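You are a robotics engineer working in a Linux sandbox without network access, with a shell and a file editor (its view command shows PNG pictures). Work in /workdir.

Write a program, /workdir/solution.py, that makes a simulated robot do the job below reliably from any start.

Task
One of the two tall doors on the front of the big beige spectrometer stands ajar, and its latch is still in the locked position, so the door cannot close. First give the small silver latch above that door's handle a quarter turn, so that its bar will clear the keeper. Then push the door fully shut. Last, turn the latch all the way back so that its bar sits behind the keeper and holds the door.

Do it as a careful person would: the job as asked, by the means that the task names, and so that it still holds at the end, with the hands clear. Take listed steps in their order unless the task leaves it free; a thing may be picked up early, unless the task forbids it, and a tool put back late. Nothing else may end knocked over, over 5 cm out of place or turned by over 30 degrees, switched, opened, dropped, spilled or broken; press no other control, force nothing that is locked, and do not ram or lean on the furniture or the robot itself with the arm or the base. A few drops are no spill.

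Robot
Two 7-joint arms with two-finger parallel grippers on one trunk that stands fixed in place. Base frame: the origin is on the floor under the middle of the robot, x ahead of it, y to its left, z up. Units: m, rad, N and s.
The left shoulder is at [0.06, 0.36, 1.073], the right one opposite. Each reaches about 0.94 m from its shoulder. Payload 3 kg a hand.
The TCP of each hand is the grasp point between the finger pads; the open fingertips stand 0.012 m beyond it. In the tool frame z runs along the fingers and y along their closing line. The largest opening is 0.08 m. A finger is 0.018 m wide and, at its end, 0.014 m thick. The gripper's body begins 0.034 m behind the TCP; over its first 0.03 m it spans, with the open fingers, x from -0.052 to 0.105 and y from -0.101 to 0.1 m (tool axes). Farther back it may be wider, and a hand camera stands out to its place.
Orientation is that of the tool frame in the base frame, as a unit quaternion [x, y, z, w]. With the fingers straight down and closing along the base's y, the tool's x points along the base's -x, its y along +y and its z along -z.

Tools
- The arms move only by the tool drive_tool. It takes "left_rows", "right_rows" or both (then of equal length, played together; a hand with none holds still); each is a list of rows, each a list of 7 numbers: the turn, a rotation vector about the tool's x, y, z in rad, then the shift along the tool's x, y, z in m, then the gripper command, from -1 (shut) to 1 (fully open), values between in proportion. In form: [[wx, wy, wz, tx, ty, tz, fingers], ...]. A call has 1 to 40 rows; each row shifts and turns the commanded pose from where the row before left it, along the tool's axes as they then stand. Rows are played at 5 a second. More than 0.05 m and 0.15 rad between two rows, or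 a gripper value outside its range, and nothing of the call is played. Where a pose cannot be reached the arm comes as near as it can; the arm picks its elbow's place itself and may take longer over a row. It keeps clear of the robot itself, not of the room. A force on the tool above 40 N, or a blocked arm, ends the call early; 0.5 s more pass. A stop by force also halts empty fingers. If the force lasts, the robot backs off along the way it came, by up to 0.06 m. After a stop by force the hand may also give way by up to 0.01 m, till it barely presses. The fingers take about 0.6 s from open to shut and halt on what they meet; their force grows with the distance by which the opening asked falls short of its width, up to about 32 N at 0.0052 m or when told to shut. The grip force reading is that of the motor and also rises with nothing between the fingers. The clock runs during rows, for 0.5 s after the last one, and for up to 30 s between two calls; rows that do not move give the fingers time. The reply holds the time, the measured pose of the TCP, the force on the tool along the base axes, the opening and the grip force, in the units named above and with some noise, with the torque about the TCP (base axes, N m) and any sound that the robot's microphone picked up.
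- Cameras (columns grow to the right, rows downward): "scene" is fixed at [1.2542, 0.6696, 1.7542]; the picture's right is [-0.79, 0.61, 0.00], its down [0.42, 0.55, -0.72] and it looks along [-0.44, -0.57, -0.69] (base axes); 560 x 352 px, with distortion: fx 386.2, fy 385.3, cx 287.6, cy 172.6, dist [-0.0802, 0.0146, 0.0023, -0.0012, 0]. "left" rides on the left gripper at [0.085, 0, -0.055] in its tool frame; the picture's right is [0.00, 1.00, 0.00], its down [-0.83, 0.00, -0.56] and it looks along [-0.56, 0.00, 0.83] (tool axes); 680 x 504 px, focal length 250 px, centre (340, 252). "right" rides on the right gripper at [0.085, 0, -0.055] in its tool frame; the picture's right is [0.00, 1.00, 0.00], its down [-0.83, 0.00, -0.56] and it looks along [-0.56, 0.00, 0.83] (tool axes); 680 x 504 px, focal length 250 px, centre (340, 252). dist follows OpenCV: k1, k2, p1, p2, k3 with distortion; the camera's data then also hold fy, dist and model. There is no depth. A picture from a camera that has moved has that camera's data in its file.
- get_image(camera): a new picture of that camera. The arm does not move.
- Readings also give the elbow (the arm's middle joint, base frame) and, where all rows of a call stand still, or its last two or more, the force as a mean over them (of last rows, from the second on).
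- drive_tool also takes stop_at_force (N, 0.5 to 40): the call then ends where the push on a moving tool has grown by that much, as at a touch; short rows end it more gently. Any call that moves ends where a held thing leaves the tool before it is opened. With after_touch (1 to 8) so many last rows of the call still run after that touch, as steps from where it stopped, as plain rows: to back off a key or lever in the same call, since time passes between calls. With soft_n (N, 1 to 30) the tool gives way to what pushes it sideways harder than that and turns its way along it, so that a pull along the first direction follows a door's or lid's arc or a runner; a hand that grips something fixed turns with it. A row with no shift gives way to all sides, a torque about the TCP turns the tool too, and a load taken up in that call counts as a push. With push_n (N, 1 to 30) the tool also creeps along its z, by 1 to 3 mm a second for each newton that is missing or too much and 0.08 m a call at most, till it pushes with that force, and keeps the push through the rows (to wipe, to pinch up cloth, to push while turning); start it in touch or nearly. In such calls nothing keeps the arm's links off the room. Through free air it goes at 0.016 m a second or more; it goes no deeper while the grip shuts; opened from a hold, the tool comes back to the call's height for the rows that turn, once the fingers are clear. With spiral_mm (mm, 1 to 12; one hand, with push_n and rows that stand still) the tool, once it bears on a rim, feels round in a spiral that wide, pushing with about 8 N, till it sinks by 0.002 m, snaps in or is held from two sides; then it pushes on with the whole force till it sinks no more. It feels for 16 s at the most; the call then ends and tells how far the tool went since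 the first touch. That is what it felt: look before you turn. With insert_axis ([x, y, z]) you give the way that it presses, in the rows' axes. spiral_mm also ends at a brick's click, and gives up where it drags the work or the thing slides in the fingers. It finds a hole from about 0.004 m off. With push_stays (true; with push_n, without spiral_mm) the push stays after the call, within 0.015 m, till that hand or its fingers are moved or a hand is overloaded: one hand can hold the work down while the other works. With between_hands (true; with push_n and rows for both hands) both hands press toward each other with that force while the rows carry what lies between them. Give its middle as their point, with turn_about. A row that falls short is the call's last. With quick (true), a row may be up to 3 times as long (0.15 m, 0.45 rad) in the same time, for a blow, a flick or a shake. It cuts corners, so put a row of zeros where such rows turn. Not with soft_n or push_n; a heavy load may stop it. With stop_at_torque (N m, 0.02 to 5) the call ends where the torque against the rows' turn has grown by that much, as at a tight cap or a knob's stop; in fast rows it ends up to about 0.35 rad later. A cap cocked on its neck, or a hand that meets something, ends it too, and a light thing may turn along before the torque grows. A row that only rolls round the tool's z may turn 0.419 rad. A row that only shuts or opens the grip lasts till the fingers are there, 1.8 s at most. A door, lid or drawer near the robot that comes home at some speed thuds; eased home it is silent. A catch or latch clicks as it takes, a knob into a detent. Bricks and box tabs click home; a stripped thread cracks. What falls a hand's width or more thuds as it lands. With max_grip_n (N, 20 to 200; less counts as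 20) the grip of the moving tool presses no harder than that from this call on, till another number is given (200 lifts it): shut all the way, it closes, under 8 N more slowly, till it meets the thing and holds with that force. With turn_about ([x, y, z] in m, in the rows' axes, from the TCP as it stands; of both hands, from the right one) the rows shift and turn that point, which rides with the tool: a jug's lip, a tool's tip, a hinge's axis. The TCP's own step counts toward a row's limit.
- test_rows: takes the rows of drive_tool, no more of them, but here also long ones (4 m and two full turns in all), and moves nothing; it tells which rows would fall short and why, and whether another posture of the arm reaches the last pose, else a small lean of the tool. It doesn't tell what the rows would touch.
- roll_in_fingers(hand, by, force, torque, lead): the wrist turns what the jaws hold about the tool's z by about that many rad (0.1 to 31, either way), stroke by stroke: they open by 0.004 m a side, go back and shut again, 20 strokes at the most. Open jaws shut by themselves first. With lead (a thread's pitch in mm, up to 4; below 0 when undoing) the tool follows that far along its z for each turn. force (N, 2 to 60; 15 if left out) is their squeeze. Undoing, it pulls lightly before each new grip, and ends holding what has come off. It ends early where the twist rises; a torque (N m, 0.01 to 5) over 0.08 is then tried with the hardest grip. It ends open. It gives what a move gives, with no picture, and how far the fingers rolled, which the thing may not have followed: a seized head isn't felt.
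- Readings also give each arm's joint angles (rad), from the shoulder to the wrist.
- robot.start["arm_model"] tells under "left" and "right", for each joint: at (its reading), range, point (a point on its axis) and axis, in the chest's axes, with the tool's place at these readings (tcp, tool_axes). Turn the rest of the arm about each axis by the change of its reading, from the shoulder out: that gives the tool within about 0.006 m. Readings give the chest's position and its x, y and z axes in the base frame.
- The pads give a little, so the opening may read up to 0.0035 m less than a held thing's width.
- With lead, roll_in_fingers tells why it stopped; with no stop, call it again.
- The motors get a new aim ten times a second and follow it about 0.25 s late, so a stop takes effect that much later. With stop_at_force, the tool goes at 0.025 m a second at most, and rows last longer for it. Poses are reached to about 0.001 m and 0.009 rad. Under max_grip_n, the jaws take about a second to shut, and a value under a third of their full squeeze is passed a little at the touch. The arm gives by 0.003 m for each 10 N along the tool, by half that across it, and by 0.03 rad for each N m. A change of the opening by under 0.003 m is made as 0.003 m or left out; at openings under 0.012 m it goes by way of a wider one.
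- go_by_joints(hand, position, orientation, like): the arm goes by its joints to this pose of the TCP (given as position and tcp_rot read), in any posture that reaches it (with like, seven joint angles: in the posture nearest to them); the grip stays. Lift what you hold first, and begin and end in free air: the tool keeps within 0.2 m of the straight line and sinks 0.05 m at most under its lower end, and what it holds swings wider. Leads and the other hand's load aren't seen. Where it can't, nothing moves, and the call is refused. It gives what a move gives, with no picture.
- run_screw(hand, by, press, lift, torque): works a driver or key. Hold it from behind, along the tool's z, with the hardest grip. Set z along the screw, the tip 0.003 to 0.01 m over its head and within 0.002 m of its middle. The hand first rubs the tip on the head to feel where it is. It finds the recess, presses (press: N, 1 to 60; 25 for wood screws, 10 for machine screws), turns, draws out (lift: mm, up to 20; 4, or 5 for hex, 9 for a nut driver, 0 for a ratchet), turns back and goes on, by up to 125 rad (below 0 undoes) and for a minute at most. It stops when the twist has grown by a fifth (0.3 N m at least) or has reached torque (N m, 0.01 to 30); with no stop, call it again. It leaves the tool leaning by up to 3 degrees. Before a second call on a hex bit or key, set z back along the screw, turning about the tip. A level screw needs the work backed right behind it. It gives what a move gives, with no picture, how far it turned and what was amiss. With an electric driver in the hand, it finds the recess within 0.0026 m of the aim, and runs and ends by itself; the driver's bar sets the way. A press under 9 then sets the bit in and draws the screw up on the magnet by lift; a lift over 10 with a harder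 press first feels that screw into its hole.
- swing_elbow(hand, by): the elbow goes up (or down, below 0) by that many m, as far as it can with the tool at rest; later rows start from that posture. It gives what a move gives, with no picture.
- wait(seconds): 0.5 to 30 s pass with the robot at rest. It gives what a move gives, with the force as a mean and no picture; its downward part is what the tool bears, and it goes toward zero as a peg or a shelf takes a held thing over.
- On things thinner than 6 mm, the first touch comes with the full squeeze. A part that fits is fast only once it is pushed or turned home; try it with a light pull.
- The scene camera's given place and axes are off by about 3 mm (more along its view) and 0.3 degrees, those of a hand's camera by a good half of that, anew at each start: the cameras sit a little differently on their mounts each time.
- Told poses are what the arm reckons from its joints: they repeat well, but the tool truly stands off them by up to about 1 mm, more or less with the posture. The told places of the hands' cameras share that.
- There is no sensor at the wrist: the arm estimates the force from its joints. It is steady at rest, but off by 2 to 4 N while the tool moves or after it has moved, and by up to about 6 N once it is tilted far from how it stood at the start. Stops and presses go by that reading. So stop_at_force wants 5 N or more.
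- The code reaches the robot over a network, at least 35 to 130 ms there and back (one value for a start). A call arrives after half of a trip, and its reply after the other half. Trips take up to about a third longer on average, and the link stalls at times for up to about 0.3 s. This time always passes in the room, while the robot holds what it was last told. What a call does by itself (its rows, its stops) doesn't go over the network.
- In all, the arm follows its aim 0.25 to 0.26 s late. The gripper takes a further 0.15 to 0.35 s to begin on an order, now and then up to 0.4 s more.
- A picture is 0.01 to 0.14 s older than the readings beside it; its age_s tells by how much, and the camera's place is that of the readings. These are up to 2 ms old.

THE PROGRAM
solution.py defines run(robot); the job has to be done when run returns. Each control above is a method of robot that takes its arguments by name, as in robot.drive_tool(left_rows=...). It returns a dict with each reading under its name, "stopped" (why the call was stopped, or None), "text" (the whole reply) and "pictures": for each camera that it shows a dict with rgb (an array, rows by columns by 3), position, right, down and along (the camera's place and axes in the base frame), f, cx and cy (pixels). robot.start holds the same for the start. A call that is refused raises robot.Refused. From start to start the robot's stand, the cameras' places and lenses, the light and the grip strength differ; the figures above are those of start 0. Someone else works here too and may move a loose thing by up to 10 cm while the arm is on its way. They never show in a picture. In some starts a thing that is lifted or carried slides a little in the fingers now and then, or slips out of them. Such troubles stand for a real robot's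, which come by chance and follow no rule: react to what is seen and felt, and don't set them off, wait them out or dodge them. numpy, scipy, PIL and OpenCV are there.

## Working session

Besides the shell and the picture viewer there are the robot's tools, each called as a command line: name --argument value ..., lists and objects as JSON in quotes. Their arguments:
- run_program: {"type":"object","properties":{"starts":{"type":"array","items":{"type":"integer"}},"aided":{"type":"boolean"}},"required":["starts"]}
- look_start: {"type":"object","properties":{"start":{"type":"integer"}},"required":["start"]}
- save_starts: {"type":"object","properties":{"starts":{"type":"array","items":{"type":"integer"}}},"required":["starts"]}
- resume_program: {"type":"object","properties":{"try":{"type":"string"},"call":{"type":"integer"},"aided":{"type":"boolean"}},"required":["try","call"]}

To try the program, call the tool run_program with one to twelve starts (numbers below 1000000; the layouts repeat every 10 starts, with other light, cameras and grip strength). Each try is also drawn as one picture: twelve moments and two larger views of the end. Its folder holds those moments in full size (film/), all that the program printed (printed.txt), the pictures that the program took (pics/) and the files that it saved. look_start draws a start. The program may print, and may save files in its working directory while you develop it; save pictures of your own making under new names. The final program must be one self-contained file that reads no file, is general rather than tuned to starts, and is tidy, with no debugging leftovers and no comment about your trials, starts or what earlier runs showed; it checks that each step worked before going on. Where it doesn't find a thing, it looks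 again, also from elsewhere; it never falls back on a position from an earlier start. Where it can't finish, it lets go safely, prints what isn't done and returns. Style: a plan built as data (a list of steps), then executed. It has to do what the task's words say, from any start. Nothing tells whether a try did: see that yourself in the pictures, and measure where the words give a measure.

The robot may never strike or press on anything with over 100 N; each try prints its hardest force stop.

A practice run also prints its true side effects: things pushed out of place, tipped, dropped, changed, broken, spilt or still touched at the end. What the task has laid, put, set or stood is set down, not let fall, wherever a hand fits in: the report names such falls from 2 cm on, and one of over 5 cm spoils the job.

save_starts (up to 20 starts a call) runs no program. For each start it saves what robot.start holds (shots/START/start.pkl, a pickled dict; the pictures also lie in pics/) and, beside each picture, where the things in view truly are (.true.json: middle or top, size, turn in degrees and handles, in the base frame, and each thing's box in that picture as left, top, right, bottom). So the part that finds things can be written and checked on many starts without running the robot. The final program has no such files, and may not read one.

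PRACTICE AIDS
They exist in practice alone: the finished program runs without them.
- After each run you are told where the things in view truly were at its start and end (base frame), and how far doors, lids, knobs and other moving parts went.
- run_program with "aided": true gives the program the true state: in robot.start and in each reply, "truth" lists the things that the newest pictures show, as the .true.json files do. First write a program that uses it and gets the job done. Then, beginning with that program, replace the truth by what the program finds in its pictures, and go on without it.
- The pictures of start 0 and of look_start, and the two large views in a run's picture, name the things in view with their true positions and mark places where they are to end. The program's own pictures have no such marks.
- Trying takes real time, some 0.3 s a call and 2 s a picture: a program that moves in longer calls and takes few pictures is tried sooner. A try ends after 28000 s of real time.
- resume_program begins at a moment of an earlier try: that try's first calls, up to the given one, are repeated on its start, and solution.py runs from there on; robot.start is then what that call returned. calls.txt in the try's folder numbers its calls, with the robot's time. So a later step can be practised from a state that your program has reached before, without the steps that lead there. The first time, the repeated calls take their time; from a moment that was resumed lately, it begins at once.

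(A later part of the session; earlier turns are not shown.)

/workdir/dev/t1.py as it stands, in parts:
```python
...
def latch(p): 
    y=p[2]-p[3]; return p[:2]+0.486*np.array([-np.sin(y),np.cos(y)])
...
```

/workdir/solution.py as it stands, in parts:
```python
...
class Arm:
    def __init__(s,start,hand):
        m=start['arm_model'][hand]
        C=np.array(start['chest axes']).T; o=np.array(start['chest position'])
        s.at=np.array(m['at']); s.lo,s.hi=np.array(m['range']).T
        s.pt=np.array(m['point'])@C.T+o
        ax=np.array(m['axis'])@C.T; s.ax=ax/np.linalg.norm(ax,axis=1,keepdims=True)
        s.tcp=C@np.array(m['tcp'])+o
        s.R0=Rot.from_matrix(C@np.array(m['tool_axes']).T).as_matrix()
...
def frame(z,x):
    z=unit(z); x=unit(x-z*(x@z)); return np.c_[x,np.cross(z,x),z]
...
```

View /workdir/m.png

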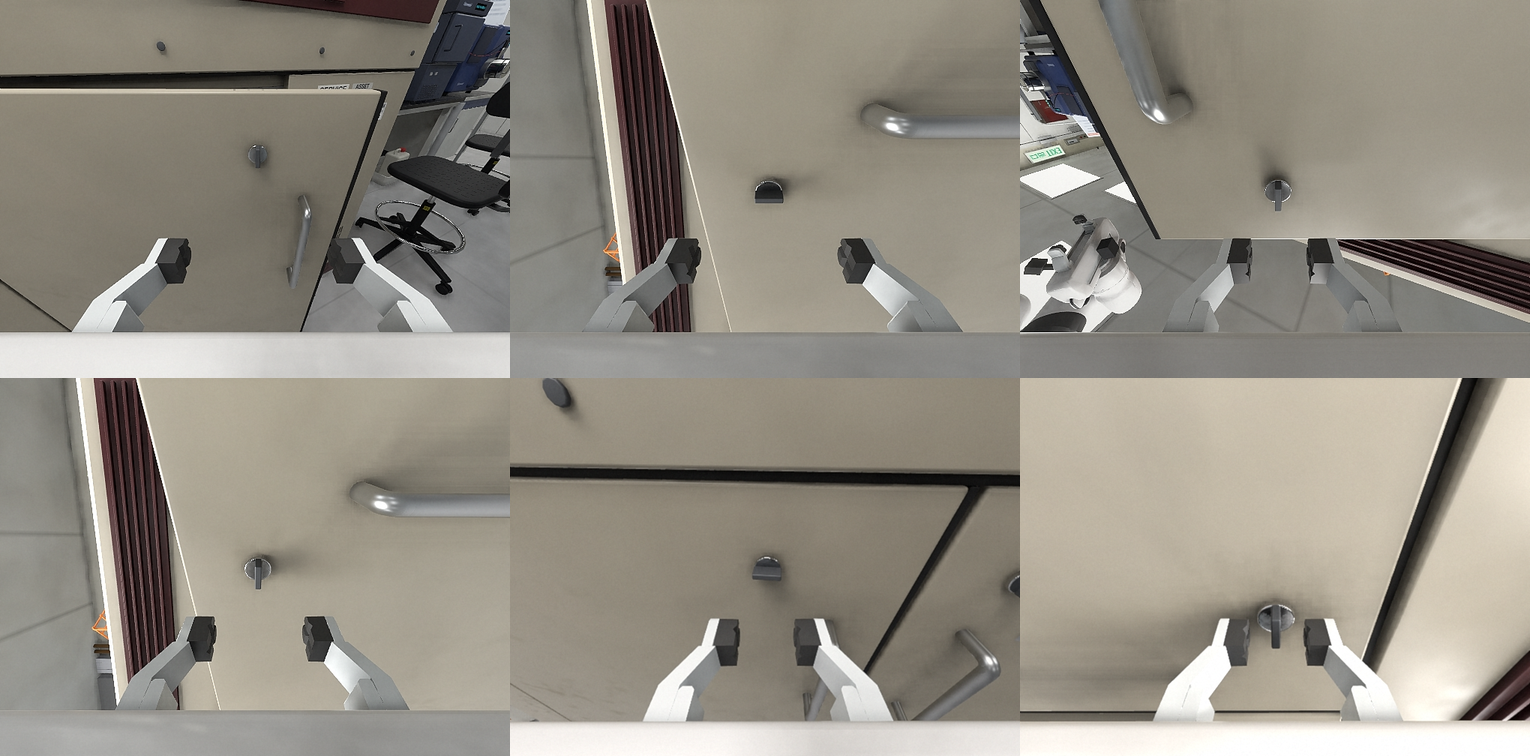

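```bash
cd /workdir/dev; cat > p1.py <<'E'
"""Unlock the latch of the spectrometer's ajar door, push the door shut and lock the latch again.

The cabinet is found by fitting a model of its front to the pictures; the latch is then measured
from close by with the hand's camera. Each step is done by a hand that can reach it, and is checked
by sight before the next one begins.
"""
from collections import namedtuple

import cv2
import numpy as np
from scipy.ndimage import map_coordinates
from scipy.optimize import least_squares, minimize
from scipy.spatial.transform import Rotation
from scipy.special import expit

UP = np.array([0.0, 0.0, 1.0])
DEG = np.pi / 180

# The spectrometer's measures (m). Places on it are (along, out, up): along the front from the
# door's hinge, out of the front and up from the floor.
FRONT_LEFT, FRONT_RIGHT, FRONT_TOP = -0.115, 1.055, 1.27
DOOR_WIDTH, DOOR_BOTTOM, DOOR_TOP, KICK_TOP = 0.610, 0.058, 1.027, 0.162
BAND_LEFT, BAND_RIGHT, BAND_BOTTOM, BAND_TOP = 0.04, 1.03, 1.12, 1.23
LATCH_ALONG, LATCH_UP = 0.486, 0.965
ROSETTE_RADIUS, ROSETTE_OUT = 0.011, 0.003
WING_LENGTH, WING_THICK, WING_OUT = 0.022, 0.005, 0.016
LOCKED, UNLOCKED = 0.0, 90 * DEG  # the wing's turn from upright, anticlockwise for one who faces it


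class Trouble(Exception):
    """A step did not go as it should."""


# ---------------------------------------------------------------------------------- geometry

def turn(axis, angle):
    return Rotation.from_rotvec(np.asarray(axis) * angle).as_matrix()


def to_base(cabinet, places, on_door):
    """Base-frame points of places on the door or on the fixed front.

    cabinet is (hinge x, hinge y, heading of the front's outward normal, the door's angle).
    """
    heading = cabinet[2] - cabinet[3] * on_door
    along, out, up = np.moveaxis(np.asarray(places, float), -1, 0)
    c, s = np.cos(heading), np.sin(heading)
    return np.stack([cabinet[0] - along * s + out * c, cabinet[1] + along * c + out * s, up], -1)


def face_axes(cabinet, on_door):
    """The along, out and up directions of the door or of the fixed front, as rows."""
    return to_base([0, 0, *cabinet[2:]], np.eye(3), on_door)


def to_face(cabinet, point, on_door):
    return face_axes(cabinet, on_door) @ (point - [cabinet[0], cabinet[1], 0])


def pierce(x, y, heading, origin, way):
    """Where rays meet the upright plane through (x, y): ray length, along, up, and the origin's out."""
    c, s = np.cos(heading), np.sin(heading)
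    dx, dy = origin[..., 0] - x, origin[..., 1] - y
    out = dx * c + dy * s
    length = -out / (way[..., 0] * c + way[..., 1] * s + 1e-9)
    along = dy * c - dx * s + length * (way[..., 1] * c - way[..., 0] * s)
    return length, along, origin[..., 2] + length * way[..., 2], out


# ---------------------------------------------------------------------------------- pictures

def project(pic, points):
    """Pixels (column, row) of base-frame points in a hand camera's picture."""
    d = points - pic["position"]
    depth = np.maximum(d @ pic["along"], 1e-3)
    return np.stack([pic["cx"] + pic["f"] * (d @ pic["right"]) / depth,
                     pic["cy"] + pic["f"] * (d @ pic["down"]) / depth], -1) - 0.5


def rays(pic, columns, rows):
    xy = np.stack([(columns + 0.5 - pic["cx"]) / pic["f"], (rows + 0.5 - pic["cy"]) / pic.get("fy", pic["f"])], -1)
    if "dist" in pic:
        xy = cv2.undistortPoints(xy[:, None], np.eye(3), np.asarray(pic["dist"], float))[:, 0]
    return pic["along"] + xy[:, :1] * pic["right"] + xy[:, 1:] * pic["down"]


def sample(image, pixels):
    return map_coordinates(image, [pixels[..., 1], pixels[..., 0]], order=1)


def blurred(pic, sigma):
    return cv2.GaussianBlur(pic["rgb"].astype(np.float32), (0, 0), sigma)


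def with_colours(pic, on_hand):
    """Adds the pixels that the open gripper leaves free, and each pixel's share in five colours:
    beige, shaded beige, maroon, dark and grey. The picture's own greys set the white balance."""
    rows, columns = np.indices(pic["rgb"].shape[:2])
    x, y = np.abs(columns - pic["cx"]) / pic["f"], (rows - pic["cy"]) / pic["f"]
    free = (y < 0.2) | ((y < 0.68) & (x < 0.3)) | (not on_hand)
    log = np.log(blurred(pic, 1.5) + 4)
    red, yellow, light = log[..., 0] - log[..., 1], log[..., 1] - log[..., 2], log.mean(2)
    bright = free & (light > np.median(light[free]) - 0.3)
    grey = bright & (red + yellow <= np.percentile((red + yellow)[bright], 30))
    red, yellow, light = red - np.median(red[grey]), yellow - np.median(yellow[grey]), light - np.median(light[bright])
    maroon = expit((red - yellow - 0.03) / 0.015) * expit((-0.2 - light) / 0.08)
    beige = (1 - maroon) * expit((yellow - 0.045) / 0.012)
    dark, rest = expit((-0.6 - light) / 0.08), 1 - maroon - beige
    colours = np.stack([beige * (1 - dark), beige * dark, maroon, rest * dark, rest * (1 - dark)], -1)
    return dict(pic, on_hand=on_hand, free=free, colours=colours)


# ---------------------------------------------------------------------------------- finding the cabinet

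ROOM, PAINT, STRIP, OPENING, DOOR_BACK, CLUTTER = range(6)
COLOUR_ODDS = np.array([  # how likely each of the five colours is on each of these surfaces
    [0.05, 0.03, 0.02, 0.15, 0.75],
    [0.80, 0.04, 0.01, 0.04, 0.11],
    [0.08, 0.06, 0.56, 0.20, 0.10],
    [0.03, 0.25, 0.04, 0.60, 0.08],
    [0.20, 0.55, 0.02, 0.18, 0.05],
    [0.45, 0.05, 0.10, 0.05, 0.35]], np.float32)

Edge = namedtuple("Edge", "on_door start end paint_side")
EDGES = [  # lines where the beige paint meets something darker
    Edge(1, (0.606, 0, 0.20), (0.606, 0, 1.00), (-1, 0, 0)),
    Edge(1, (0.04, 0, KICK_TOP), (0.58, 0, KICK_TOP), (0, 0, 1)),
    Edge(1, (0.10, -0.0215, DOOR_TOP), (0.58, -0.0215, DOOR_TOP), (0, 1, 0)),
    Edge(0, (0.617, 0, 0.20), (0.617, 0, 1.00), (1, 0, 0)),
    Edge(0, (0.64, 0, KICK_TOP), (1.03, 0, KICK_TOP), (0, 0, 1)),
    Edge(0, (0.64, 0, 1.0305), (1.03, 0, 1.0305), (0, 0, -1)),
    Edge(0, (0.10, 0, 1.035), (1.03, 0, 1.035), (0, 0, 1)),
    Edge(0, (0.08, 0, BAND_BOTTOM), (1.00, 0, BAND_BOTTOM), (0, 0, -1))]


def surfaces(cabinets, origins, ways):
    """The surface that each ray meets, for each of several guesses of the cabinet."""
    x, y, heading, ajar = cabinets.astype(np.float32).T[:, :, None]
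    length, along, up, out = pierce(x, y, heading, origins, ways)
    kind = np.full(length.shape, ROOM, np.int8)
    ahead = (length > 0) & (out > 0)
    beside, above = (along < FRONT_LEFT) & (up > 0.3), (up >= FRONT_TOP) & (along < FRONT_RIGHT + 0.3)
    kind[ahead & (along > -0.6) & (beside | above)] = CLUTTER
    front = ahead & (along > FRONT_LEFT) & (along < FRONT_RIGHT) & (up > DOOR_BOTTOM) & (up < FRONT_TOP)
    kind[front] = PAINT
    kind[front & (along > 0) & (up < KICK_TOP)] = STRIP
    kind[front & (along > BAND_LEFT) & (along < BAND_RIGHT) & (up > BAND_BOTTOM) & (up < BAND_TOP)] = STRIP
    kind[front & (along > 0) & (along < DOOR_WIDTH) & (up < DOOR_TOP)] = OPENING
    length, along, up, out = pierce(x, y, heading - ajar, origins, ways)
    door = (length > 0) & (along > 0) & (along < DOOR_WIDTH) & (up > DOOR_BOTTOM) & (up < DOOR_TOP)
    kind[door] = PAINT
    kind[door & (up < KICK_TOP)] = STRIP
    kind[door & (out < 0)] = DOOR_BACK
    return kind


def colour_score(pics, thinning):
    """A function that tells how much better guesses of the cabinet explain the colours than a bare room."""
    origins, ways, gains = [], [], []
    for pic in pics:
        rows, columns = np.nonzero(pic["free"])
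        keep = np.random.default_rng(0).choice(len(rows), len(rows) // thinning, replace=False)
        rows, columns = rows[keep], columns[keep]
        origins.append(np.tile(pic["position"], (len(rows), 1)))
        ways.append(rays(pic, columns, rows))
        odds = np.log(pic["colours"][rows, columns] @ COLOUR_ODDS.T)
        gains.append(odds - odds[:, [ROOM]])
    origins, ways, gains = (np.concatenate(part).astype(np.float32) for part in (origins, ways, gains))
    index, batch = np.arange(len(ways)), max(1, 100000 // len(ways))
    return lambda cabinets: np.concatenate([gains[index, surfaces(cabinets[i:i + batch], origins, ways)].mean(1)
                                            for i in range(0, len(cabinets), batch)])


def climb(score, cabinet, spread):
    """Cross-entropy search round a guess; gives the best cabinet and its score."""
    rng, covariance = np.random.default_rng(0), np.diag(np.square(spread))
    for _ in range(10):
        guesses = rng.multivariate_normal(cabinet, covariance, 120)
        guesses[:, 3] = np.abs(guesses[:, 3])
        best = guesses[np.argsort(-score(guesses))[:20]] - cabinet
        covariance = 0.3 * covariance + 0.7 * best.T @ best / len(best)
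        cabinet = cabinet + best.mean(0)
    return cabinet, score(cabinet[None])[0]


def trace_edges(pic, cabinet, reach):
    """Points of the model's edges, the pixels where they are seen and the directions across them."""
    count = 30
    on_door, start, end, paint_side = (np.repeat(part, count, 0) for part in zip(*EDGES))
    places = start + np.tile(np.linspace(0, 1, count), len(EDGES))[:, None] * (end - start)
    points, paint = to_base(cabinet, places, on_door), to_base(cabinet, places + 0.012 * paint_side, on_door)
    pixels = project(pic, points)
    run = project(pic, to_base(cabinet, places + 0.002 * (end - start), on_door)) - pixels
    across = run[:, ::-1] * [1, -1] / (np.linalg.norm(run, axis=1, keepdims=True) + 1e-9)
    across *= np.sign(np.sum(across * (project(pic, paint) - pixels), 1))[:, None]
    steps = np.arange(-reach, reach + 0.1, 0.25)
    lines = pixels[:, None] + steps[:, None] * across[:, None]
    light = blurred(pic, 0.8).mean(2)
    rise = sample(light, lines + 0.5 * across[:, None]) - sample(light, lines - 0.5 * across[:, None])
    best = rise.argmax(1)
    seen = lines[np.arange(len(lines)), best]
    length, along, up, out = pierce(*cabinet[:2], cabinet[2] - cabinet[3], pic["position"], paint - pic["position"])
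    behind_door = (length > 0) & (length < 1) & (along > 0) & (along < DOOR_WIDTH + 0.02) & (up < DOOR_TOP + 0.01)
    in_view = np.where(on_door, (out > 0.02) | (places[:, 2] == DOOR_TOP), ~behind_door)
    good = (in_view & ((points - pic["position"]) @ pic["along"] > 0.05) & (sample(pic["free"] * 1.0, seen) > 0.9)
            & (rise.max(1) > 4) & (best > 0) & (best < len(steps) - 1)
            & (sample(pic["colours"][..., 0], seen + 3 * across) > 0.5))
    return places[good], on_door[good], seen[good], across[good]


def fit_edges(pics, cabinet):
    """Sharpens a guess of the cabinet; also gives the number of edge points that agree with it."""
    for reach in (7, 4, 2.5):
        traces = [(pic, *trace_edges(pic, cabinet, reach)) for pic in pics]

        def misfit(guess):
            gaps = [np.sum((project(pic, to_base(guess, places, on_door)) - seen) * across, 1)
                    for pic, places, on_door, seen, across in traces]
            return np.concatenate(gaps + [(guess - cabinet) / 0.02])

        fit = least_squares(misfit, cabinet, loss="cauchy", f_scale=reach / 3)
        cabinet = fit.x
    return cabinet, np.sum(np.abs(fit.fun) < 1.5)


def find_cabinet(pics):
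    """The cabinet as these pictures show it, or None."""
    heading, gap, side, ajar = (grid.ravel() for grid in np.meshgrid(
        np.arange(90, 271, 10) * DEG, np.arange(0.4, 1.21, 0.08), np.arange(-1.6, 0.61, 0.1), np.array([15, 35, 60]) * DEG))
    c, s = np.cos(heading), np.sin(heading)
    guesses = np.stack([-gap * c - side * s, -gap * s + side * c, heading, ajar], 1)
    rough = colour_score(pics, 400)
    seeds = guesses[np.argsort(-rough(guesses))[:8]]
    cabinet, _ = max((climb(rough, seed, [0.06, 0.06, 0.1, 0.15]) for seed in seeds), key=lambda found: found[1])
    cabinet, score = climb(colour_score(pics, 36), cabinet, [0.015, 0.015, 0.02, 0.03])
    cabinet, agreeing = fit_edges([pic for pic in pics if pic["on_hand"]], cabinet)
    return cabinet if score > 0.25 and agreeing > 70 else None


E
cat > p2.py <<'E'
# ---------------------------------------------------------------------------------- finding the latch

Sighting = namedtuple("Sighting", "pic pixel wing")


def circle(radius, out, count):
    angles = np.linspace(0, 2 * np.pi, count, endpoint=False)
    return np.stack([radius * np.cos(angles), np.full(count, out), radius * np.sin(angles)], 1)


def outline_mask(grid, corners):
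    """Soft mask of the convex outline of some pixels."""
    hull = cv2.convexHull(corners.astype(np.float32))[:, 0]
    run = np.roll(hull, -1, 0) - hull
    normals = run[:, ::-1] * [1, -1] / (np.linalg.norm(run, axis=1, keepdims=True) + 1e-9)
    return expit(-(grid @ normals.T - np.sum(normals * hull, 1)).max(1) / 0.55)


def spot_latch(pic, guess, axes, slack):
    log = np.log(blurred(pic, 0.7) + 4)
    warmth = (log[..., 0] + log[..., 1]) / 2 - log[..., 2]
    paint = np.median(sample(warmth, project(pic, guess + circle(0.04, 0, 60) @ axes)))
    metal = np.clip((paint - warmth) / 0.12, -0.3, 1)
    offsets = np.mgrid[-0.024:0.025:0.003, -slack:slack:0.004, -0.006:0.007:0.003].reshape(3, -1).T
    places = guess + offsets @ axes
    inner = np.concatenate([circle(r, 0.005, 8) for r in (0.004, 0.008)]) @ axes
    outer = circle(0.026, 0.005, 24) @ axes
    contrast = (sample(metal, project(pic, places[:, None] + inner)).mean(1)
                - np.abs(sample(metal, project(pic, places[:, None] + outer))).mean(1))
    centre = places[contrast.argmax()]
    return Sighting(pic, project(pic, centre), 0.0)


E
cat > p3.py <<'E'
# ---------------------------------------------------------------------------------- the hands

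FINGER_TIP, FULL_OPENING = 0.012, 0.08
ROWS_PER_CALL = 40


class Hand:
    """One arm. A pose is the TCP's position and the tool's rotation matrix, in the base frame."""

    def __init__(self, robot, side):
        self.robot, self.side, self.reading = robot, side, robot.start
        self.opening = FULL_OPENING
        self.shoulder = np.add(robot.start["chest position"], robot.start["arm_model"][side]["point"][0])
        self.rest_rotation = self.pose()[1]

    def pose(self):
        return (np.array(self.reading[self.side + "_position"]),
                Rotation.from_quat(self.reading[self.side + "_tcp_rot"]).as_matrix())

    def row(self, spin=(0, 0, 0), shift=(0, 0, 0)):
        return [float(value) for value in (*spin, *shift, 2 * self.opening / FULL_OPENING - 1)]

    def rows(self, poses, stride, swing):
        """Rows that lead straight from pose to pose, each at most stride m and swing rad long."""
        rows, (position, rotation) = [], self.pose()
        for goal, goal_rotation in poses:
            spin, shift = Rotation.from_matrix(rotation.T @ goal_rotation).as_rotvec(), goal - position
            count = int(max(np.linalg.norm(shift) / stride, np.linalg.norm(spin) / swing)) + 1
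            rows += [self.row(spin / count, (rotation @ turn(spin, i / count)).T @ shift / count) for i in range(count)]
            position, rotation = goal, goal_rotation
        return rows

    def reaches(self, poses):
        reply = self.robot.test_rows(**{self.side + "_rows": self.rows(poses, np.inf, np.inf)})
        return "fall short" not in reply["text"]

    def drive(self, rows, **options):
        """Plays the rows; gives the reason if they were stopped."""
        for i in range(0, len(rows), ROWS_PER_CALL):
            self.reading = self.robot.drive_tool(**{self.side + "_rows": rows[i:i + ROWS_PER_CALL]}, **options)
            if self.reading["stopped"]:
                return self.reading["stopped"]
        return None

    def move(self, poses, stride=0.025, **options):
        """Goes through the poses in free air and makes sure that it has come to the last."""
        stopped = self.drive(self.rows(poses, stride, 0.12), **options)
        (position, rotation), (goal, goal_rotation) = self.pose(), poses[-1]
        astray = Rotation.from_matrix(rotation.T @ goal_rotation).magnitude()
        if stopped or np.linalg.norm(goal - position) > 0.008 or astray > 0.05:
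            raise Trouble(f"the {self.side} hand did not get where it should ({stopped or 'it fell short'})")

    def roll(self, angle, step, torque):
        """Rolls on the spot, at most till this torque works against it."""
        count = int(abs(angle) / step) + 1
        return self.drive([self.row(spin=(0, 0, angle / count))] * count, stop_at_torque=torque)

    def back_off(self, distance):
        count = int(distance / 0.01) + 1
        self.drive([self.row(shift=(0, 0, -distance / count))] * count)

    def set_fingers(self, opening):
        """Gives the opening that the fingers have come to."""
        self.opening = opening
        self.drive([self.row()], max_grip_n=20)
        return self.reading[self.side + "_gripper_width"]

    def picture(self):
        return self.robot.get_image(camera=self.side)["pictures"][self.side]


# ---------------------------------------------------------------------------------- the job

FAR, NEAR, HOVER, GRIP = 0.14, 0.07, 0.03, 0.0185  # the TCP's distance from the door (m)
ROOMY = 0.2  # the TCP keeps this far from the doors on its longer ways
WING_OPENING, PUSH_OPENING = 0.032, 0.05
REACH_MARGIN = 0.008
WING_TOLERANCE, SHUT_TOLERANCE = 6 * DEG, 0.012

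# How a hand stands to the latch: the way (1 or -1) that it rolls from camera-up to take the wing
# when that lies level, and how far its wrist swings from the door's normal toward its shoulder.
Stance = namedtuple("Stance", "way lean")


class Job:
    def __init__(self, robot):
        self.robot = robot
        self.hands = [Hand(robot, "left"), Hand(robot, "right")]
        self.hand = None  # the hand that is at the door
        self.stance = None
        self.cabinet = None
        self.latch = None  # the middle of the latch's rosette, on the door's face
        self.wing = LOCKED
        self.pressed_home = False

    # ---- poses at the latch

    def latch_pose(self, hand, stance, distance, wing=None, ajar=None):
        """The pose with the fingers on both sides of a wing at that angle (None: with the camera
        up), for the door at that angle (None: as it stands)."""
        swing = turn(UP, 0 if ajar is None else self.cabinet[3] - ajar)
        hinge = np.array([*self.cabinet[:2], 0])
        along, out, _ = face_axes(self.cabinet, True) @ swing.T
        wing_middle = hinge + swing @ (self.latch - hinge) + FINGER_TIP * out
        back = np.cos(stance.lean) * out + np.sin(stance.lean) * np.sign((hand.shoulder - wing_middle) @ along) * along
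        roll = 0 if wing is None else (1 + stance.way) * 90 * DEG - wing
        rotation = np.column_stack([UP, np.cross(UP, back), -back]) @ turn(UP, roll)
        return wing_middle + (distance - FINGER_TIP) * back, rotation

    def poses(self, spots, hand=None, stance=None):
        return [self.latch_pose(hand or self.hand, stance or self.stance, *spot) for spot in spots]

    def view_spots(self):
        """Views from several sides, with the camera rolled, so that its mounting error shows."""
        spots = [(FAR,), (NEAR,), (NEAR, UNLOCKED)]
        return spots + [(NEAR, self.wing)] * int(abs(self.wing - UNLOCKED) > WING_TOLERANCE)

    def turn_spots(self, goal):
        beyond = goal + np.sign(goal - self.wing) * WING_TOLERANCE
        return [(GRIP, self.wing), (GRIP, (self.wing + goal) / 2), (GRIP, beyond), (NEAR, goal)]

    def push_spots(self, ajar):
        """The fingertips follow the door's arc, above and below the wing."""
        count = int(abs(self.cabinet[3] - ajar) / (2 * DEG)) + 2
        return [(HOVER, UNLOCKED)] + [(FINGER_TIP, UNLOCKED, a) for a in np.linspace(self.cabinet[3], ajar, min(count, 20))]

    def clear_of_doors(self, position):
        for on_door in (False, True):
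            lack = ROOMY - to_face(self.cabinet, position, on_door)[1]
            position = position + max(lack, 0) * face_axes(self.cabinet, on_door)[1]
        return position

    def way_in(self, hand, stance):
        """Poses that bring a hand from where it is to the first view."""
        position, rotation = hand.pose()
        if hand is not self.hand:
            poses = [(self.clear_of_doors(position), rotation)]
        else:
            poses = self.poses([(NEAR, UNLOCKED)]) if rotation[2, 0] < -0.5 else []
        return poses + self.poses([(FAR,)], hand, stance)

    # ---- choosing a hand

    def find_stance(self, hand, spots):
        """The straightest stance in which the hand reaches the views and these spots with some to spare."""
        for lean in np.array([0, 3, 5, 7, 10, 13, 16]) * DEG:
            for way in (-1, 1):
                stance = Stance(way, lean)
                poses = self.poses(self.view_spots()[1:] + spots, hand, stance)
                stretched = [(p + REACH_MARGIN * (p - hand.shoulder) / np.linalg.norm(p - hand.shoulder), r) for p, r in poses]
                if hand.reaches(self.way_in(hand, stance) + stretched):
                    return stance
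        return None

    def come_to_latch(self, spots):
        """Brings a hand that can go through these spots before the latch, and measures the latch."""
        in_front = sorted(self.hands, key=lambda h: (h is not self.hand, -to_face(self.cabinet, h.shoulder, True)[1]))
        for hand in in_front:
            stance = self.find_stance(hand, spots)
            if stance:
                poses = self.way_in(hand, stance)
                self.hand, self.stance = hand, stance
                hand.opening = FULL_OPENING
                hand.move(poses)
                return self.measure_latch()
            if hand is self.hand:
                self.park()
        raise Trouble("neither hand reaches")

    def park(self):
        """Takes the hand from the door to a place before its shoulder, out of the other's way."""
        hand = self.hand
        place = self.clear_of_doors(hand.shoulder + [0.4, np.copysign(0.1, hand.shoulder[1]), 0.08])
        poses = self.way_in(hand, self.stance) + self.poses([(ROOMY,)]) + [(place, hand.rest_rotation)]
        self.hand = None
        hand.move(poses)

    # ---- looking

    def sight_latch(self, slack):
        """Finds the latch in a new picture; failing that, from farther back."""
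        start = self.hand.pose()
        for retreat in (0, 0.04, 0.08):
            if retreat:
                self.hand.move([(start[0] - retreat * start[1][:, 2], start[1])])
            sighting = spot_latch(self.hand.picture(), self.latch, face_axes(self.cabinet, True), slack + retreat / 2)
            if sighting:
                return sighting
        raise Trouble("the latch is not to be seen")

    def measure_latch(self):
        sightings = []
        for number in range(4):
            spots = self.view_spots()
            if number >= len(spots):
                break
            if number:
                self.hand.move(self.poses([spots[number]]))
            sightings.append(self.sight_latch(0.015 if number else 0.06))
            self.latch, self.wing = place_latch(sightings, self.latch)
            along, out, _ = to_face(self.cabinet, self.latch, False)
            self.cabinet[3] = np.arctan2(out, along)

    # ---- steps and their checks

    def survey(self):
        pics = [with_colours(pic, name != "scene") for name, pic in self.robot.start["pictures"].items()]
        self.cabinet = find_cabinet(pics)
        if self.cabinet is None:
            raise Trouble("the spectrometer is not to be seen")
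        self.latch = to_base(self.cabinet, (LATCH_ALONG, 0, LATCH_UP), True)

    def door_found(self):
        return self.cabinet is not None

    def turn_latch(self, goal):
        self.come_to_latch(self.turn_spots(goal))
        hand = self.hand
        if abs(goal - self.wing) < WING_TOLERANCE / 2:
            return
        hand.opening = WING_OPENING
        hand.move(self.poses([(HOVER, self.wing)]), stride=0.01)
        hand.move(self.poses([(GRIP, self.wing)]), stride=0.002, stop_at_force=8)
        width = hand.set_fingers(0)
        if abs(width - WING_THICK) > 0.003:
            raise Trouble(f"the fingers closed to {width * 1000:.1f} mm, so they do not hold the wing")
        angle = self.wing - goal
        if not hand.roll(angle - np.sign(angle) * 4 * DEG, 5 * DEG, torque=0.6):
            hand.roll(np.sign(angle) * 10 * DEG, DEG, torque=0.25)
        self.let_go()

    def latch_stands_at(self, goal):
        self.wing = self.sight_latch(0.015).wing
        return abs(self.wing - goal) < WING_TOLERANCE

    def push_door(self):
        """Pushes the door home. A hand that cannot follow it all the way leaves the rest to the other."""
        home = -1.5 * DEG
        self.pressed_home = False
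        if not self.find_stance(self.hand, self.push_spots(home)):
            for ajar in np.arange(5 * DEG, self.cabinet[3] - 2 * DEG, 2 * DEG):
                if self.hand.reaches(self.poses(self.push_spots(ajar - 2 * DEG))):
                    self.push_to(ajar)
                    self.hand.back_off(NEAR - FINGER_TIP)
                    break
        self.come_to_latch(self.push_spots(home))
        self.push_to(min(3 * DEG, self.cabinet[3]))
        rows = self.hand.rows(self.poses([(FINGER_TIP, UNLOCKED, home)]), 0.0015, 0.1)
        self.pressed_home = bool(self.hand.drive(rows, stop_at_force=8))
        self.note_door_at_fingertips()
        self.hand.back_off(NEAR - FINGER_TIP)

    def push_to(self, ajar):
        hover, *arc = self.poses(self.push_spots(ajar))
        self.hand.opening = PUSH_OPENING
        self.hand.move([hover], stride=0.01)
        stopped = self.hand.drive(self.hand.rows(arc, 0.005, 0.1), stop_at_force=10)
        self.note_door_at_fingertips()
        return stopped

    def note_door_at_fingertips(self):
        position, rotation = self.hand.pose()
        along, out, _ = to_face(self.cabinet, position + FINGER_TIP * rotation[:, 2], False)
        ajar, hinge = np.arctan2(out, along), np.array([*self.cabinet[:2], 0])
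        self.latch = hinge + turn(UP, self.cabinet[3] - ajar) @ (self.latch - hinge)
        self.cabinet[3] = ajar

    def door_is_shut(self):
        self.latch, self.wing = place_latch([self.sight_latch(0.03)], self.latch)
        return self.pressed_home and abs(to_face(self.cabinet, self.latch, False)[1]) < SHUT_TOLERANCE

    def let_go(self):
        """Opens the fingers and, if they are near the door, draws them back."""
        if self.hand:
            self.hand.set_fingers(max(self.hand.opening, WING_OPENING))
            distance = to_face(self.cabinet, self.hand.pose()[0], True)[1]
            if distance < NEAR:
                self.hand.back_off(NEAR - distance)

    def withdraw(self):
        self.hand.back_off(ROOMY - NEAR)

    def hand_is_clear(self):
        return to_face(self.cabinet, self.hand.pose()[0], True)[1] > FAR


Step = namedtuple("Step", "name action check arguments", defaults=[()])
PLAN = [
    Step("find the door that stands ajar", Job.survey, Job.door_found),
    Step("give the latch a quarter turn", Job.turn_latch, Job.latch_stands_at, (UNLOCKED,)),
    Step("push the door shut", Job.push_door, Job.door_is_shut),
    Step("turn the latch back", Job.turn_latch, Job.latch_stands_at, (LOCKED,)),
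    Step("take the hand away", Job.withdraw, Job.hand_is_clear),
]
ATTEMPTS = 3


def carry_out(job, step):
    for _ in range(ATTEMPTS):
        try:
            step.action(job, *step.arguments)
            if step.check(job, *step.arguments):
                return True
            print(f"{step.name}: the check did not pass")
        except (Trouble, job.robot.Refused) as trouble:
            print(f"{step.name}: {trouble}")
        job.let_go()
    return False


def run(robot):
    job = Job(robot)
    for number, step in enumerate(PLAN):
        if not carry_out(job, step):
            print("Not done: " + "; ".join(rest.name for rest in PLAN[number:]))
            return
        print("Done: " + step.name)
E
cat > hook.py <<'E'


# ======================= development logging
import pickle as _pk
_LOG=[]; _STATE={'truth':{}}
def _tr(o):
    for t in o.get('truth',[]) or []: _STATE['truth'][t['name']]=t
    T=_STATE['truth']
    return T.get('spectrometer service door latch'),T.get('spectrometer service door')
class _Spy:
    def __init__(s,r): s.r=r; s.start=r.start; s.Refused=r.Refused; _tr(r.start)
    def test_rows(s,**k):
        o=s.r.test_rows(**k); print('   test',list(k)[0][:5],o['text'][:130]); return o
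    def get_image(s,**k):
        o=s.r.get_image(**k); l,d=_tr(o)
        if l: print('   image',k['camera'],'latch',l['now'],'door',d['now'],l['pivot'])
        return o
    def drive_tool(s,**k):
        o=s.r.drive_tool(**k); h=[n for n in k if n.endswith('_rows')][0]; n=len(k[h]); h=h[:-5]
        extra=[ln for ln in o['text'].split('\n') if not ln.startswith(('left','right','chest','clock','stopped')) or 'short' in ln]
        print('  ',o['clock'],h[0],n,{a:b for a,b in k.items() if 'rows' not in a},o[h+'_position'],'F',o[h+'_force'],'w',o[h+'_gripper_width'],'q',np.round(o[h+'_joint angles'],1).tolist(),(o['stopped'] or '')[:60],extra or '')
        return o
_spot,_run=spot_latch,run
def spot_latch(pic,guess,axes,slack):
    r=_spot(pic,guess,axes,slack); l,d=_tr({})
    _LOG.append(dict(pic=pic,guess=guess,axes=axes,slack=slack,latch=l,door=d))
    print('   spot',None if r is None else (np.round(r.pixel,1),round(r.wing/DEG,1)))
    return r
if STUB:
    def place_latch(sightings,guess):
        l,d=_tr({}); return np.array(l['pivot']),l['now']*DEG
    def _ls(self,goal):
        self.sight_latch(0.015); self.wing=_tr({})[0]['now']*DEG; return abs(self.wing-goal)<WING_TOLERANCE
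    PLAN=[s._replace(check=_ls) if s.check is Job.latch_stands_at else s for s in PLAN]
else:
    _place=place_latch
    def place_latch(sightings,*a):
        r=_place(sightings,*a); l,d=_tr({})
        if l:
            n=np.array(l['axis']); e=r[0]-l['pivot']
            print('   place',len(sightings),'err along/out/up',np.round(1000*np.array([e@np.cross(UP,n),e@n,e[2]]),1),'wing',round(r[1]/DEG-l['now'],1))
        return r
def run(robot):
    try: _run(_Spy(robot))
    finally: _pk.dump(_LOG,open('views.pkl','wb'))
E
(cat p1.py p2.py p3.py; echo "STUB=True"; cat hook.py) > ../solution.py
```

```text
(no output)
```

run_program --starts '[0,5]' --aided true

```text
start 0: the program ran to its end; ended at 108 s after 94 calls; force stops 0; side effects: none; picture: runs/008_start0/film.png
truly, at the start (base frame, m): spectrometer service door latch middle [0.823, 0.013, 0.971], turned to 0.0 degrees (shut 0.0, open 90.0); spectrometer service door middle [0.994, 0.075, 0.538], turned to 25.0 degrees (shut 0.0, open 80.0); spectrometer mains door latch middle [0.805, -0.296, 0.971], turned to 0.0 degrees (shut 0.0, open 90.0); red tool case right clip middle [0.829, -0.42, 1.34], turned to -0.0 degrees (shut 0.0, open 80.0)
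truly, at the end (base frame, m): spectrometer service door latch middle [0.939, -0.161, 0.971], turned to -0.0 degrees (shut 0.0, open 90.0); spectrometer service door middle [1.068, -0.034, 0.538], turned to 0.1 degrees (shut 0.0, open 80.0); spectrometer mains door latch middle [0.805, -0.296, 0.971], turned to 0.0 degrees (shut 0.0, open 90.0)
truly, parts that move: spectrometer service door latch turns from 0 (shut) to 90 (open) degrees: 0 at the start, 0 to 90 on the way, -0 at the end; spectrometer service door turns from 0 (shut) to 80 (open) degrees: 25 at the start, -0 to 25 on the way, 0.1 at the end; spectrometer mains door latch turns from 0 (shut) to 90 (open) degrees: 0 at the start, 0 to 0 on the way, 0 at the end; red tool case right clip turns from 0 (shut) to 80 (open) degrees: -0 at the start, -0 to -0 on the way, -0 at the end; spare fittings case right clip turns from 0 (shut) to 80 (open) degrees: -0 at the start, -0 to -0 on the way, -0 at the end; spare fittings case left clip turns from 0 (shut) to 80 (open) degrees: -0 at the start, -0 to -0 on the way, -0 at the end; red tool case left clip turns from 0 (shut) to 80 (open) degrees: -0 at the start, -0 to -0 on the way, -0 at the end; spare fittings case lid turns from 0 (shut) to 115 (open) degrees: -0 at the start, -0 to -0 on the way, -0 at the end
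   spot (array([335.6, 251.5]), 0.0)
Done: push the door shut
   test right right hand would fall short: row 4, 5, 6, 7 (row 4: joint 2 at its end (1 is at the shoulder); short by 0.044 m and 0.0 rad; anoth
   test right right hand would fall short: row 4, 5, 6, 7 (row 4: joint 2 at its end (1 is at the shoulder); short by 0.044 m and 0.0 rad; anoth
   test right right hand would fall short: row 4, 5, 6 (row 4: the arm is stretched; short by 0.018 m and 0.0 rad; another posture of the arm re
   test right right hand would fall short: row 4, 5, 6 (row 4: the arm is stretched; short by 0.017 m and 0.0 rad; another posture of the arm re
   test right every row is in reach
   81.8 r 14 {} [0.8272, -0.0629, 0.9648] F [1.6, -2.3, -3.6] w 0.08 q [0.6, 1.0, 0.1, 1.1, -1.8, 1.4, -1.0]  
   image right latch 90.0 door -0.0 [0.933, -0.155, 0.965]
   spot (array([345.2, 202.9]), 0.0)
   83.8 r 3 {} [0.8801, -0.1081, 0.9653] F [0.6, -2.2, -1.1] w 0.08 q [0.5, 1.1, 0.0, 0.9, -1.8, 1.3, -1.0]  
   image right latch 90.0 door -0.0 [0.933, -0.155, 0.965]
   spot (array([346.8, 251.4]), 0.0)
   88.1 r 14 {} [0.8812, -0.1099, 0.965] F [1.8, -1.4, -1.2] w 0.08 q [0.5, 1.1, -0.0, 0.9, -1.7, 1.2, -2.6]  
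   image right latch 90.0 door -0.0 [0.933, -0.155, 0.965]
   spot (array([342.6, 253.5]), 0.0)
   90.6 r 4 {} [0.9113, -0.1347, 0.9653] F [0.6, -2.9, -1.0] w 0.032 q [0.5, 1.3, -0.0, 0.7, -1.7, 1.2, -2.7]  
   92.4 r 6 {'stop_at_force': 8} [0.92, -0.1419, 0.9641] F [0.4, -1.1, -2.7] w 0.032 q [0.4, 1.3, -0.0, 0.7, -1.7, 1.1, -2.7]  
   94.5 r 1 {'max_grip_n': 20} [0.92, -0.1419, 0.9646] F [1.3, -2.4, -2.9] w 0.0048 q [0.4, 1.3, -0.0, 0.7, -1.7, 1.1, -2.7]  
   99.1 r 18 {'stop_at_torque': 0.6} [0.9193, -0.1429, 0.966] F [2.7, -2.2, -1.3] w 0.0054 q [0.4, 1.3, -0.1, 0.6, -1.7, 1.2, -1.2]  
   101.0 r 11 {'stop_at_torque': 0.25} [0.9189, -0.1426, 0.9659] F [3.5, -1.7, -1.0] w 0.0054 q [0.4, 1.3, -0.1, 0.6, -1.7, 1.2, -1.1] stopped in row 7 (right hand): the torque grew by the amount 
   102.3 r 1 {'max_grip_n': 20} [0.9188, -0.1427, 0.9657] F [1.8, -2.4, -1.8] w 0.0326 q [0.4, 1.3, -0.1, 0.6, -1.7, 1.2, -1.1]  
   104.2 r 6 {} [0.8805, -0.109, 0.9656] F [1.6, -1.6, -1.8] w 0.0326 q [0.5, 1.2, -0.1, 0.9, -1.7, 1.2, -1.0]  
   image right latch -0.0 door 0.1 [0.933, -0.155, 0.965]
   spot (array([344.7, 252.6]), 0.0)
Done: turn the latch back
   107.8 r 14 {} [0.7821, -0.0237, 0.9642] F [1.9, -1.0, -2.5] w 0.0326 q [0.7, 1.0, -0.1, 1.2, -1.6, 1.4, -0.9]  
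Done: take the hand away

start 5: the program ran to its end; ended at 86 s after 47 calls; force stops 0; side effects: none; picture: runs/008_start5/film.png
truly, at the start (base frame, m): spectrometer service door latch middle [0.473, 0.541, 0.971], turned to 0.0 degrees (shut 0.0, open 90.0); spectrometer service door middle [0.55, 0.705, 0.538], turned to 25.0 degrees (shut 0.0, open 80.0); spectrometer mains door latch middle [0.679, 0.31, 0.971], turned to 0.0 degrees (shut 0.0, open 90.0)
truly, at the end (base frame, m): spectrometer service door latch middle [0.679, 0.5, 0.971], turned to 0.0 degrees (shut 0.0, open 90.0); spectrometer service door middle [0.68, 0.681, 0.538], turned to -0.0 degrees (shut 0.0, open 80.0); spectrometer mains door latch middle [0.679, 0.31, 0.971], turned to 0.0 degrees (shut 0.0, open 90.0)
truly, parts that move: spectrometer service door latch turns from 0 (shut) to 90 (open) degrees: 0 at the start, 0 to 90 on the way, 0 at the end; spectrometer service door turns from 0 (shut) to 80 (open) degrees: 25 at the start, -0 to 25 on the way, -0 at the end; spectrometer mains door latch turns from 0 (shut) to 90 (open) degrees: 0 at the start, 0 to 0 on the way, 0 at the end; spare fittings case right clip turns from 0 (shut) to 80 (open) degrees: -0 at the start, -0 to -0 on the way, -0 at the end; spare fittings case left clip turns from 0 (shut) to 80 (open) degrees: -0 at the start, -0 to -0 on the way, -0 at the end; red tool case left clip turns from 0 (shut) to 80 (open) degrees: -0 at the start, -0 to -0 on the way, -0 at the end; spare fittings case lid turns from 0 (shut) to 115 (open) degrees: -0 at the start, -0 to -0 on the way, -0 at the end
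{'stop_at_force': 10} [0.5966, 0.5053, 0.9642] F [-1.4, 1.3, -1.5] w 0.0504 q [-0.3, 0.2, -0.1, 2.6, 2.6, 1.2, 1.8]  
   50.8 l 8 {'stop_at_force': 10} [0.6296, 0.5015, 0.9641] F [-0.6, -0.7, -2.3] w 0.0504 q [-0.3, 0.2, -0.1, 2.5, 2.7, 1.2, 1.8]  
   55.8 l 27 {'stop_at_force': 8} [0.6572, 0.4988, 0.9645] F [-0.3, 1.0, -1.4] w 0.0504 q [-0.2, 0.3, -0.1, 2.4, 2.8, 1.1, 1.7] stopped in row 22 (left hand): the force on the tool changed ['heard: click']
   57.5 l 6 {} [0.5992, 0.4989, 0.9651] F [-0.5, 1.8, -1.9] w 0.0504 q [-0.3, 0.2, -0.1, 2.6, 2.8, 1.2, 1.7]  
   image left latch 90.0 door -0.0 [0.67, 0.5, 0.965]
   spot (array([334.3, 249.3]), 0.0)
Done: push the door shut
   test left_ every row is in reach
   61.1 l 14 {} [0.5309, 0.5008, 0.9645] F [-0.1, 0.5, -1.6] w 0.08 q [-0.3, 0.0, -0.2, 2.8, 2.7, 1.3, 0.2]  
   image left latch 90.0 door -0.0 [0.67, 0.5, 0.965]
   spot (array([336.1, 205.9]), 0.0)
   62.4 l 3 {} [0.5987, 0.4997, 0.9656] F [-1.7, -0.1, -2.9] w 0.08 q [-0.2, 0.2, -0.1, 2.6, 2.8, 1.2, 0.2]  
   image left latch 90.0 door -0.0 [0.67, 0.5, 0.965]
   spot (array([334.5, 253.3]), 0.0)
   65.8 l 14 {} [0.6005, 0.5008, 0.9649] F [-0.6, 0.1, -0.8] w 0.08 q [-0.3, 0.2, -0.1, 2.6, 2.7, 1.2, 1.7]  
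   image left latch 90.0 door -0.0 [0.67, 0.5, 0.965]
   spot (array([338.9, 251.1]), 0.0)
   67.3 l 4 {} [0.641, 0.5, 0.9645] F [0.0, -0.8, -1.6] w 0.0508 q [-0.3, 0.2, -0.0, 2.5, 2.8, 1.2, 1.7]  
   69.1 l 6 {'stop_at_force': 8} [0.6508, 0.4995, 0.9654] F [-1.1, 0.3, -1.7] w 0.0319 q [-0.3, 0.3, -0.0, 2.4, 2.8, 1.1, 1.7]  
   72.4 l 1 {'max_grip_n': 20} [0.6508, 0.4995, 0.9642] F [0.3, -1.9, -3.4] w 0.005 q [-0.3, 0.3, -0.0, 2.4, 2.8, 1.1, 1.7]  
   76.6 l 18 {'stop_at_torque': 0.6} [0.651, 0.5017, 0.9627] F [-3.0, 3.6, -13.9] w 0.005 q [-0.2, 0.3, -0.2, 2.4, 2.8, 1.1, 0.3]  
   78.6 l 11 {'stop_at_torque': 0.25} [0.651, 0.5018, 0.9632] F [-5.1, 0.5, -6.3] w 0.005 q [-0.2, 0.3, -0.2, 2.4, 2.8, 1.1, 0.2] stopped in row 7 (left hand): the torque grew by the amount  
   80.7 l 1 {'max_grip_n': 20} [0.6502, 0.5012, 0.9614] F [-2.1, 0.9, -2.1] w 0.0319 q [-0.2, 0.3, -0.2, 2.4, 2.8, 1.1, 0.2]  
   82.5 l 6 {} [0.6006, 0.5018, 0.9627] F [-2.4, -0.2, -1.7] w 0.0319 q [-0.2, 0.2, -0.2, 2.6, 2.8, 1.2, 0.2]  
   image left latch 0.0 door -0.0 [0.67, 0.5, 0.965]
   spot (array([337.1, 249.2]), 0.0)
Done: turn the latch back
   86.0 l 14 {} [0.4698, 0.5013, 0.9629] F [-2.0, 1.6, -0.9] w 0.0319 q [-0.3, -0.1, -0.3, 2.9, 2.6, 1.3, 0.1]  
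Done: take the hand away
```

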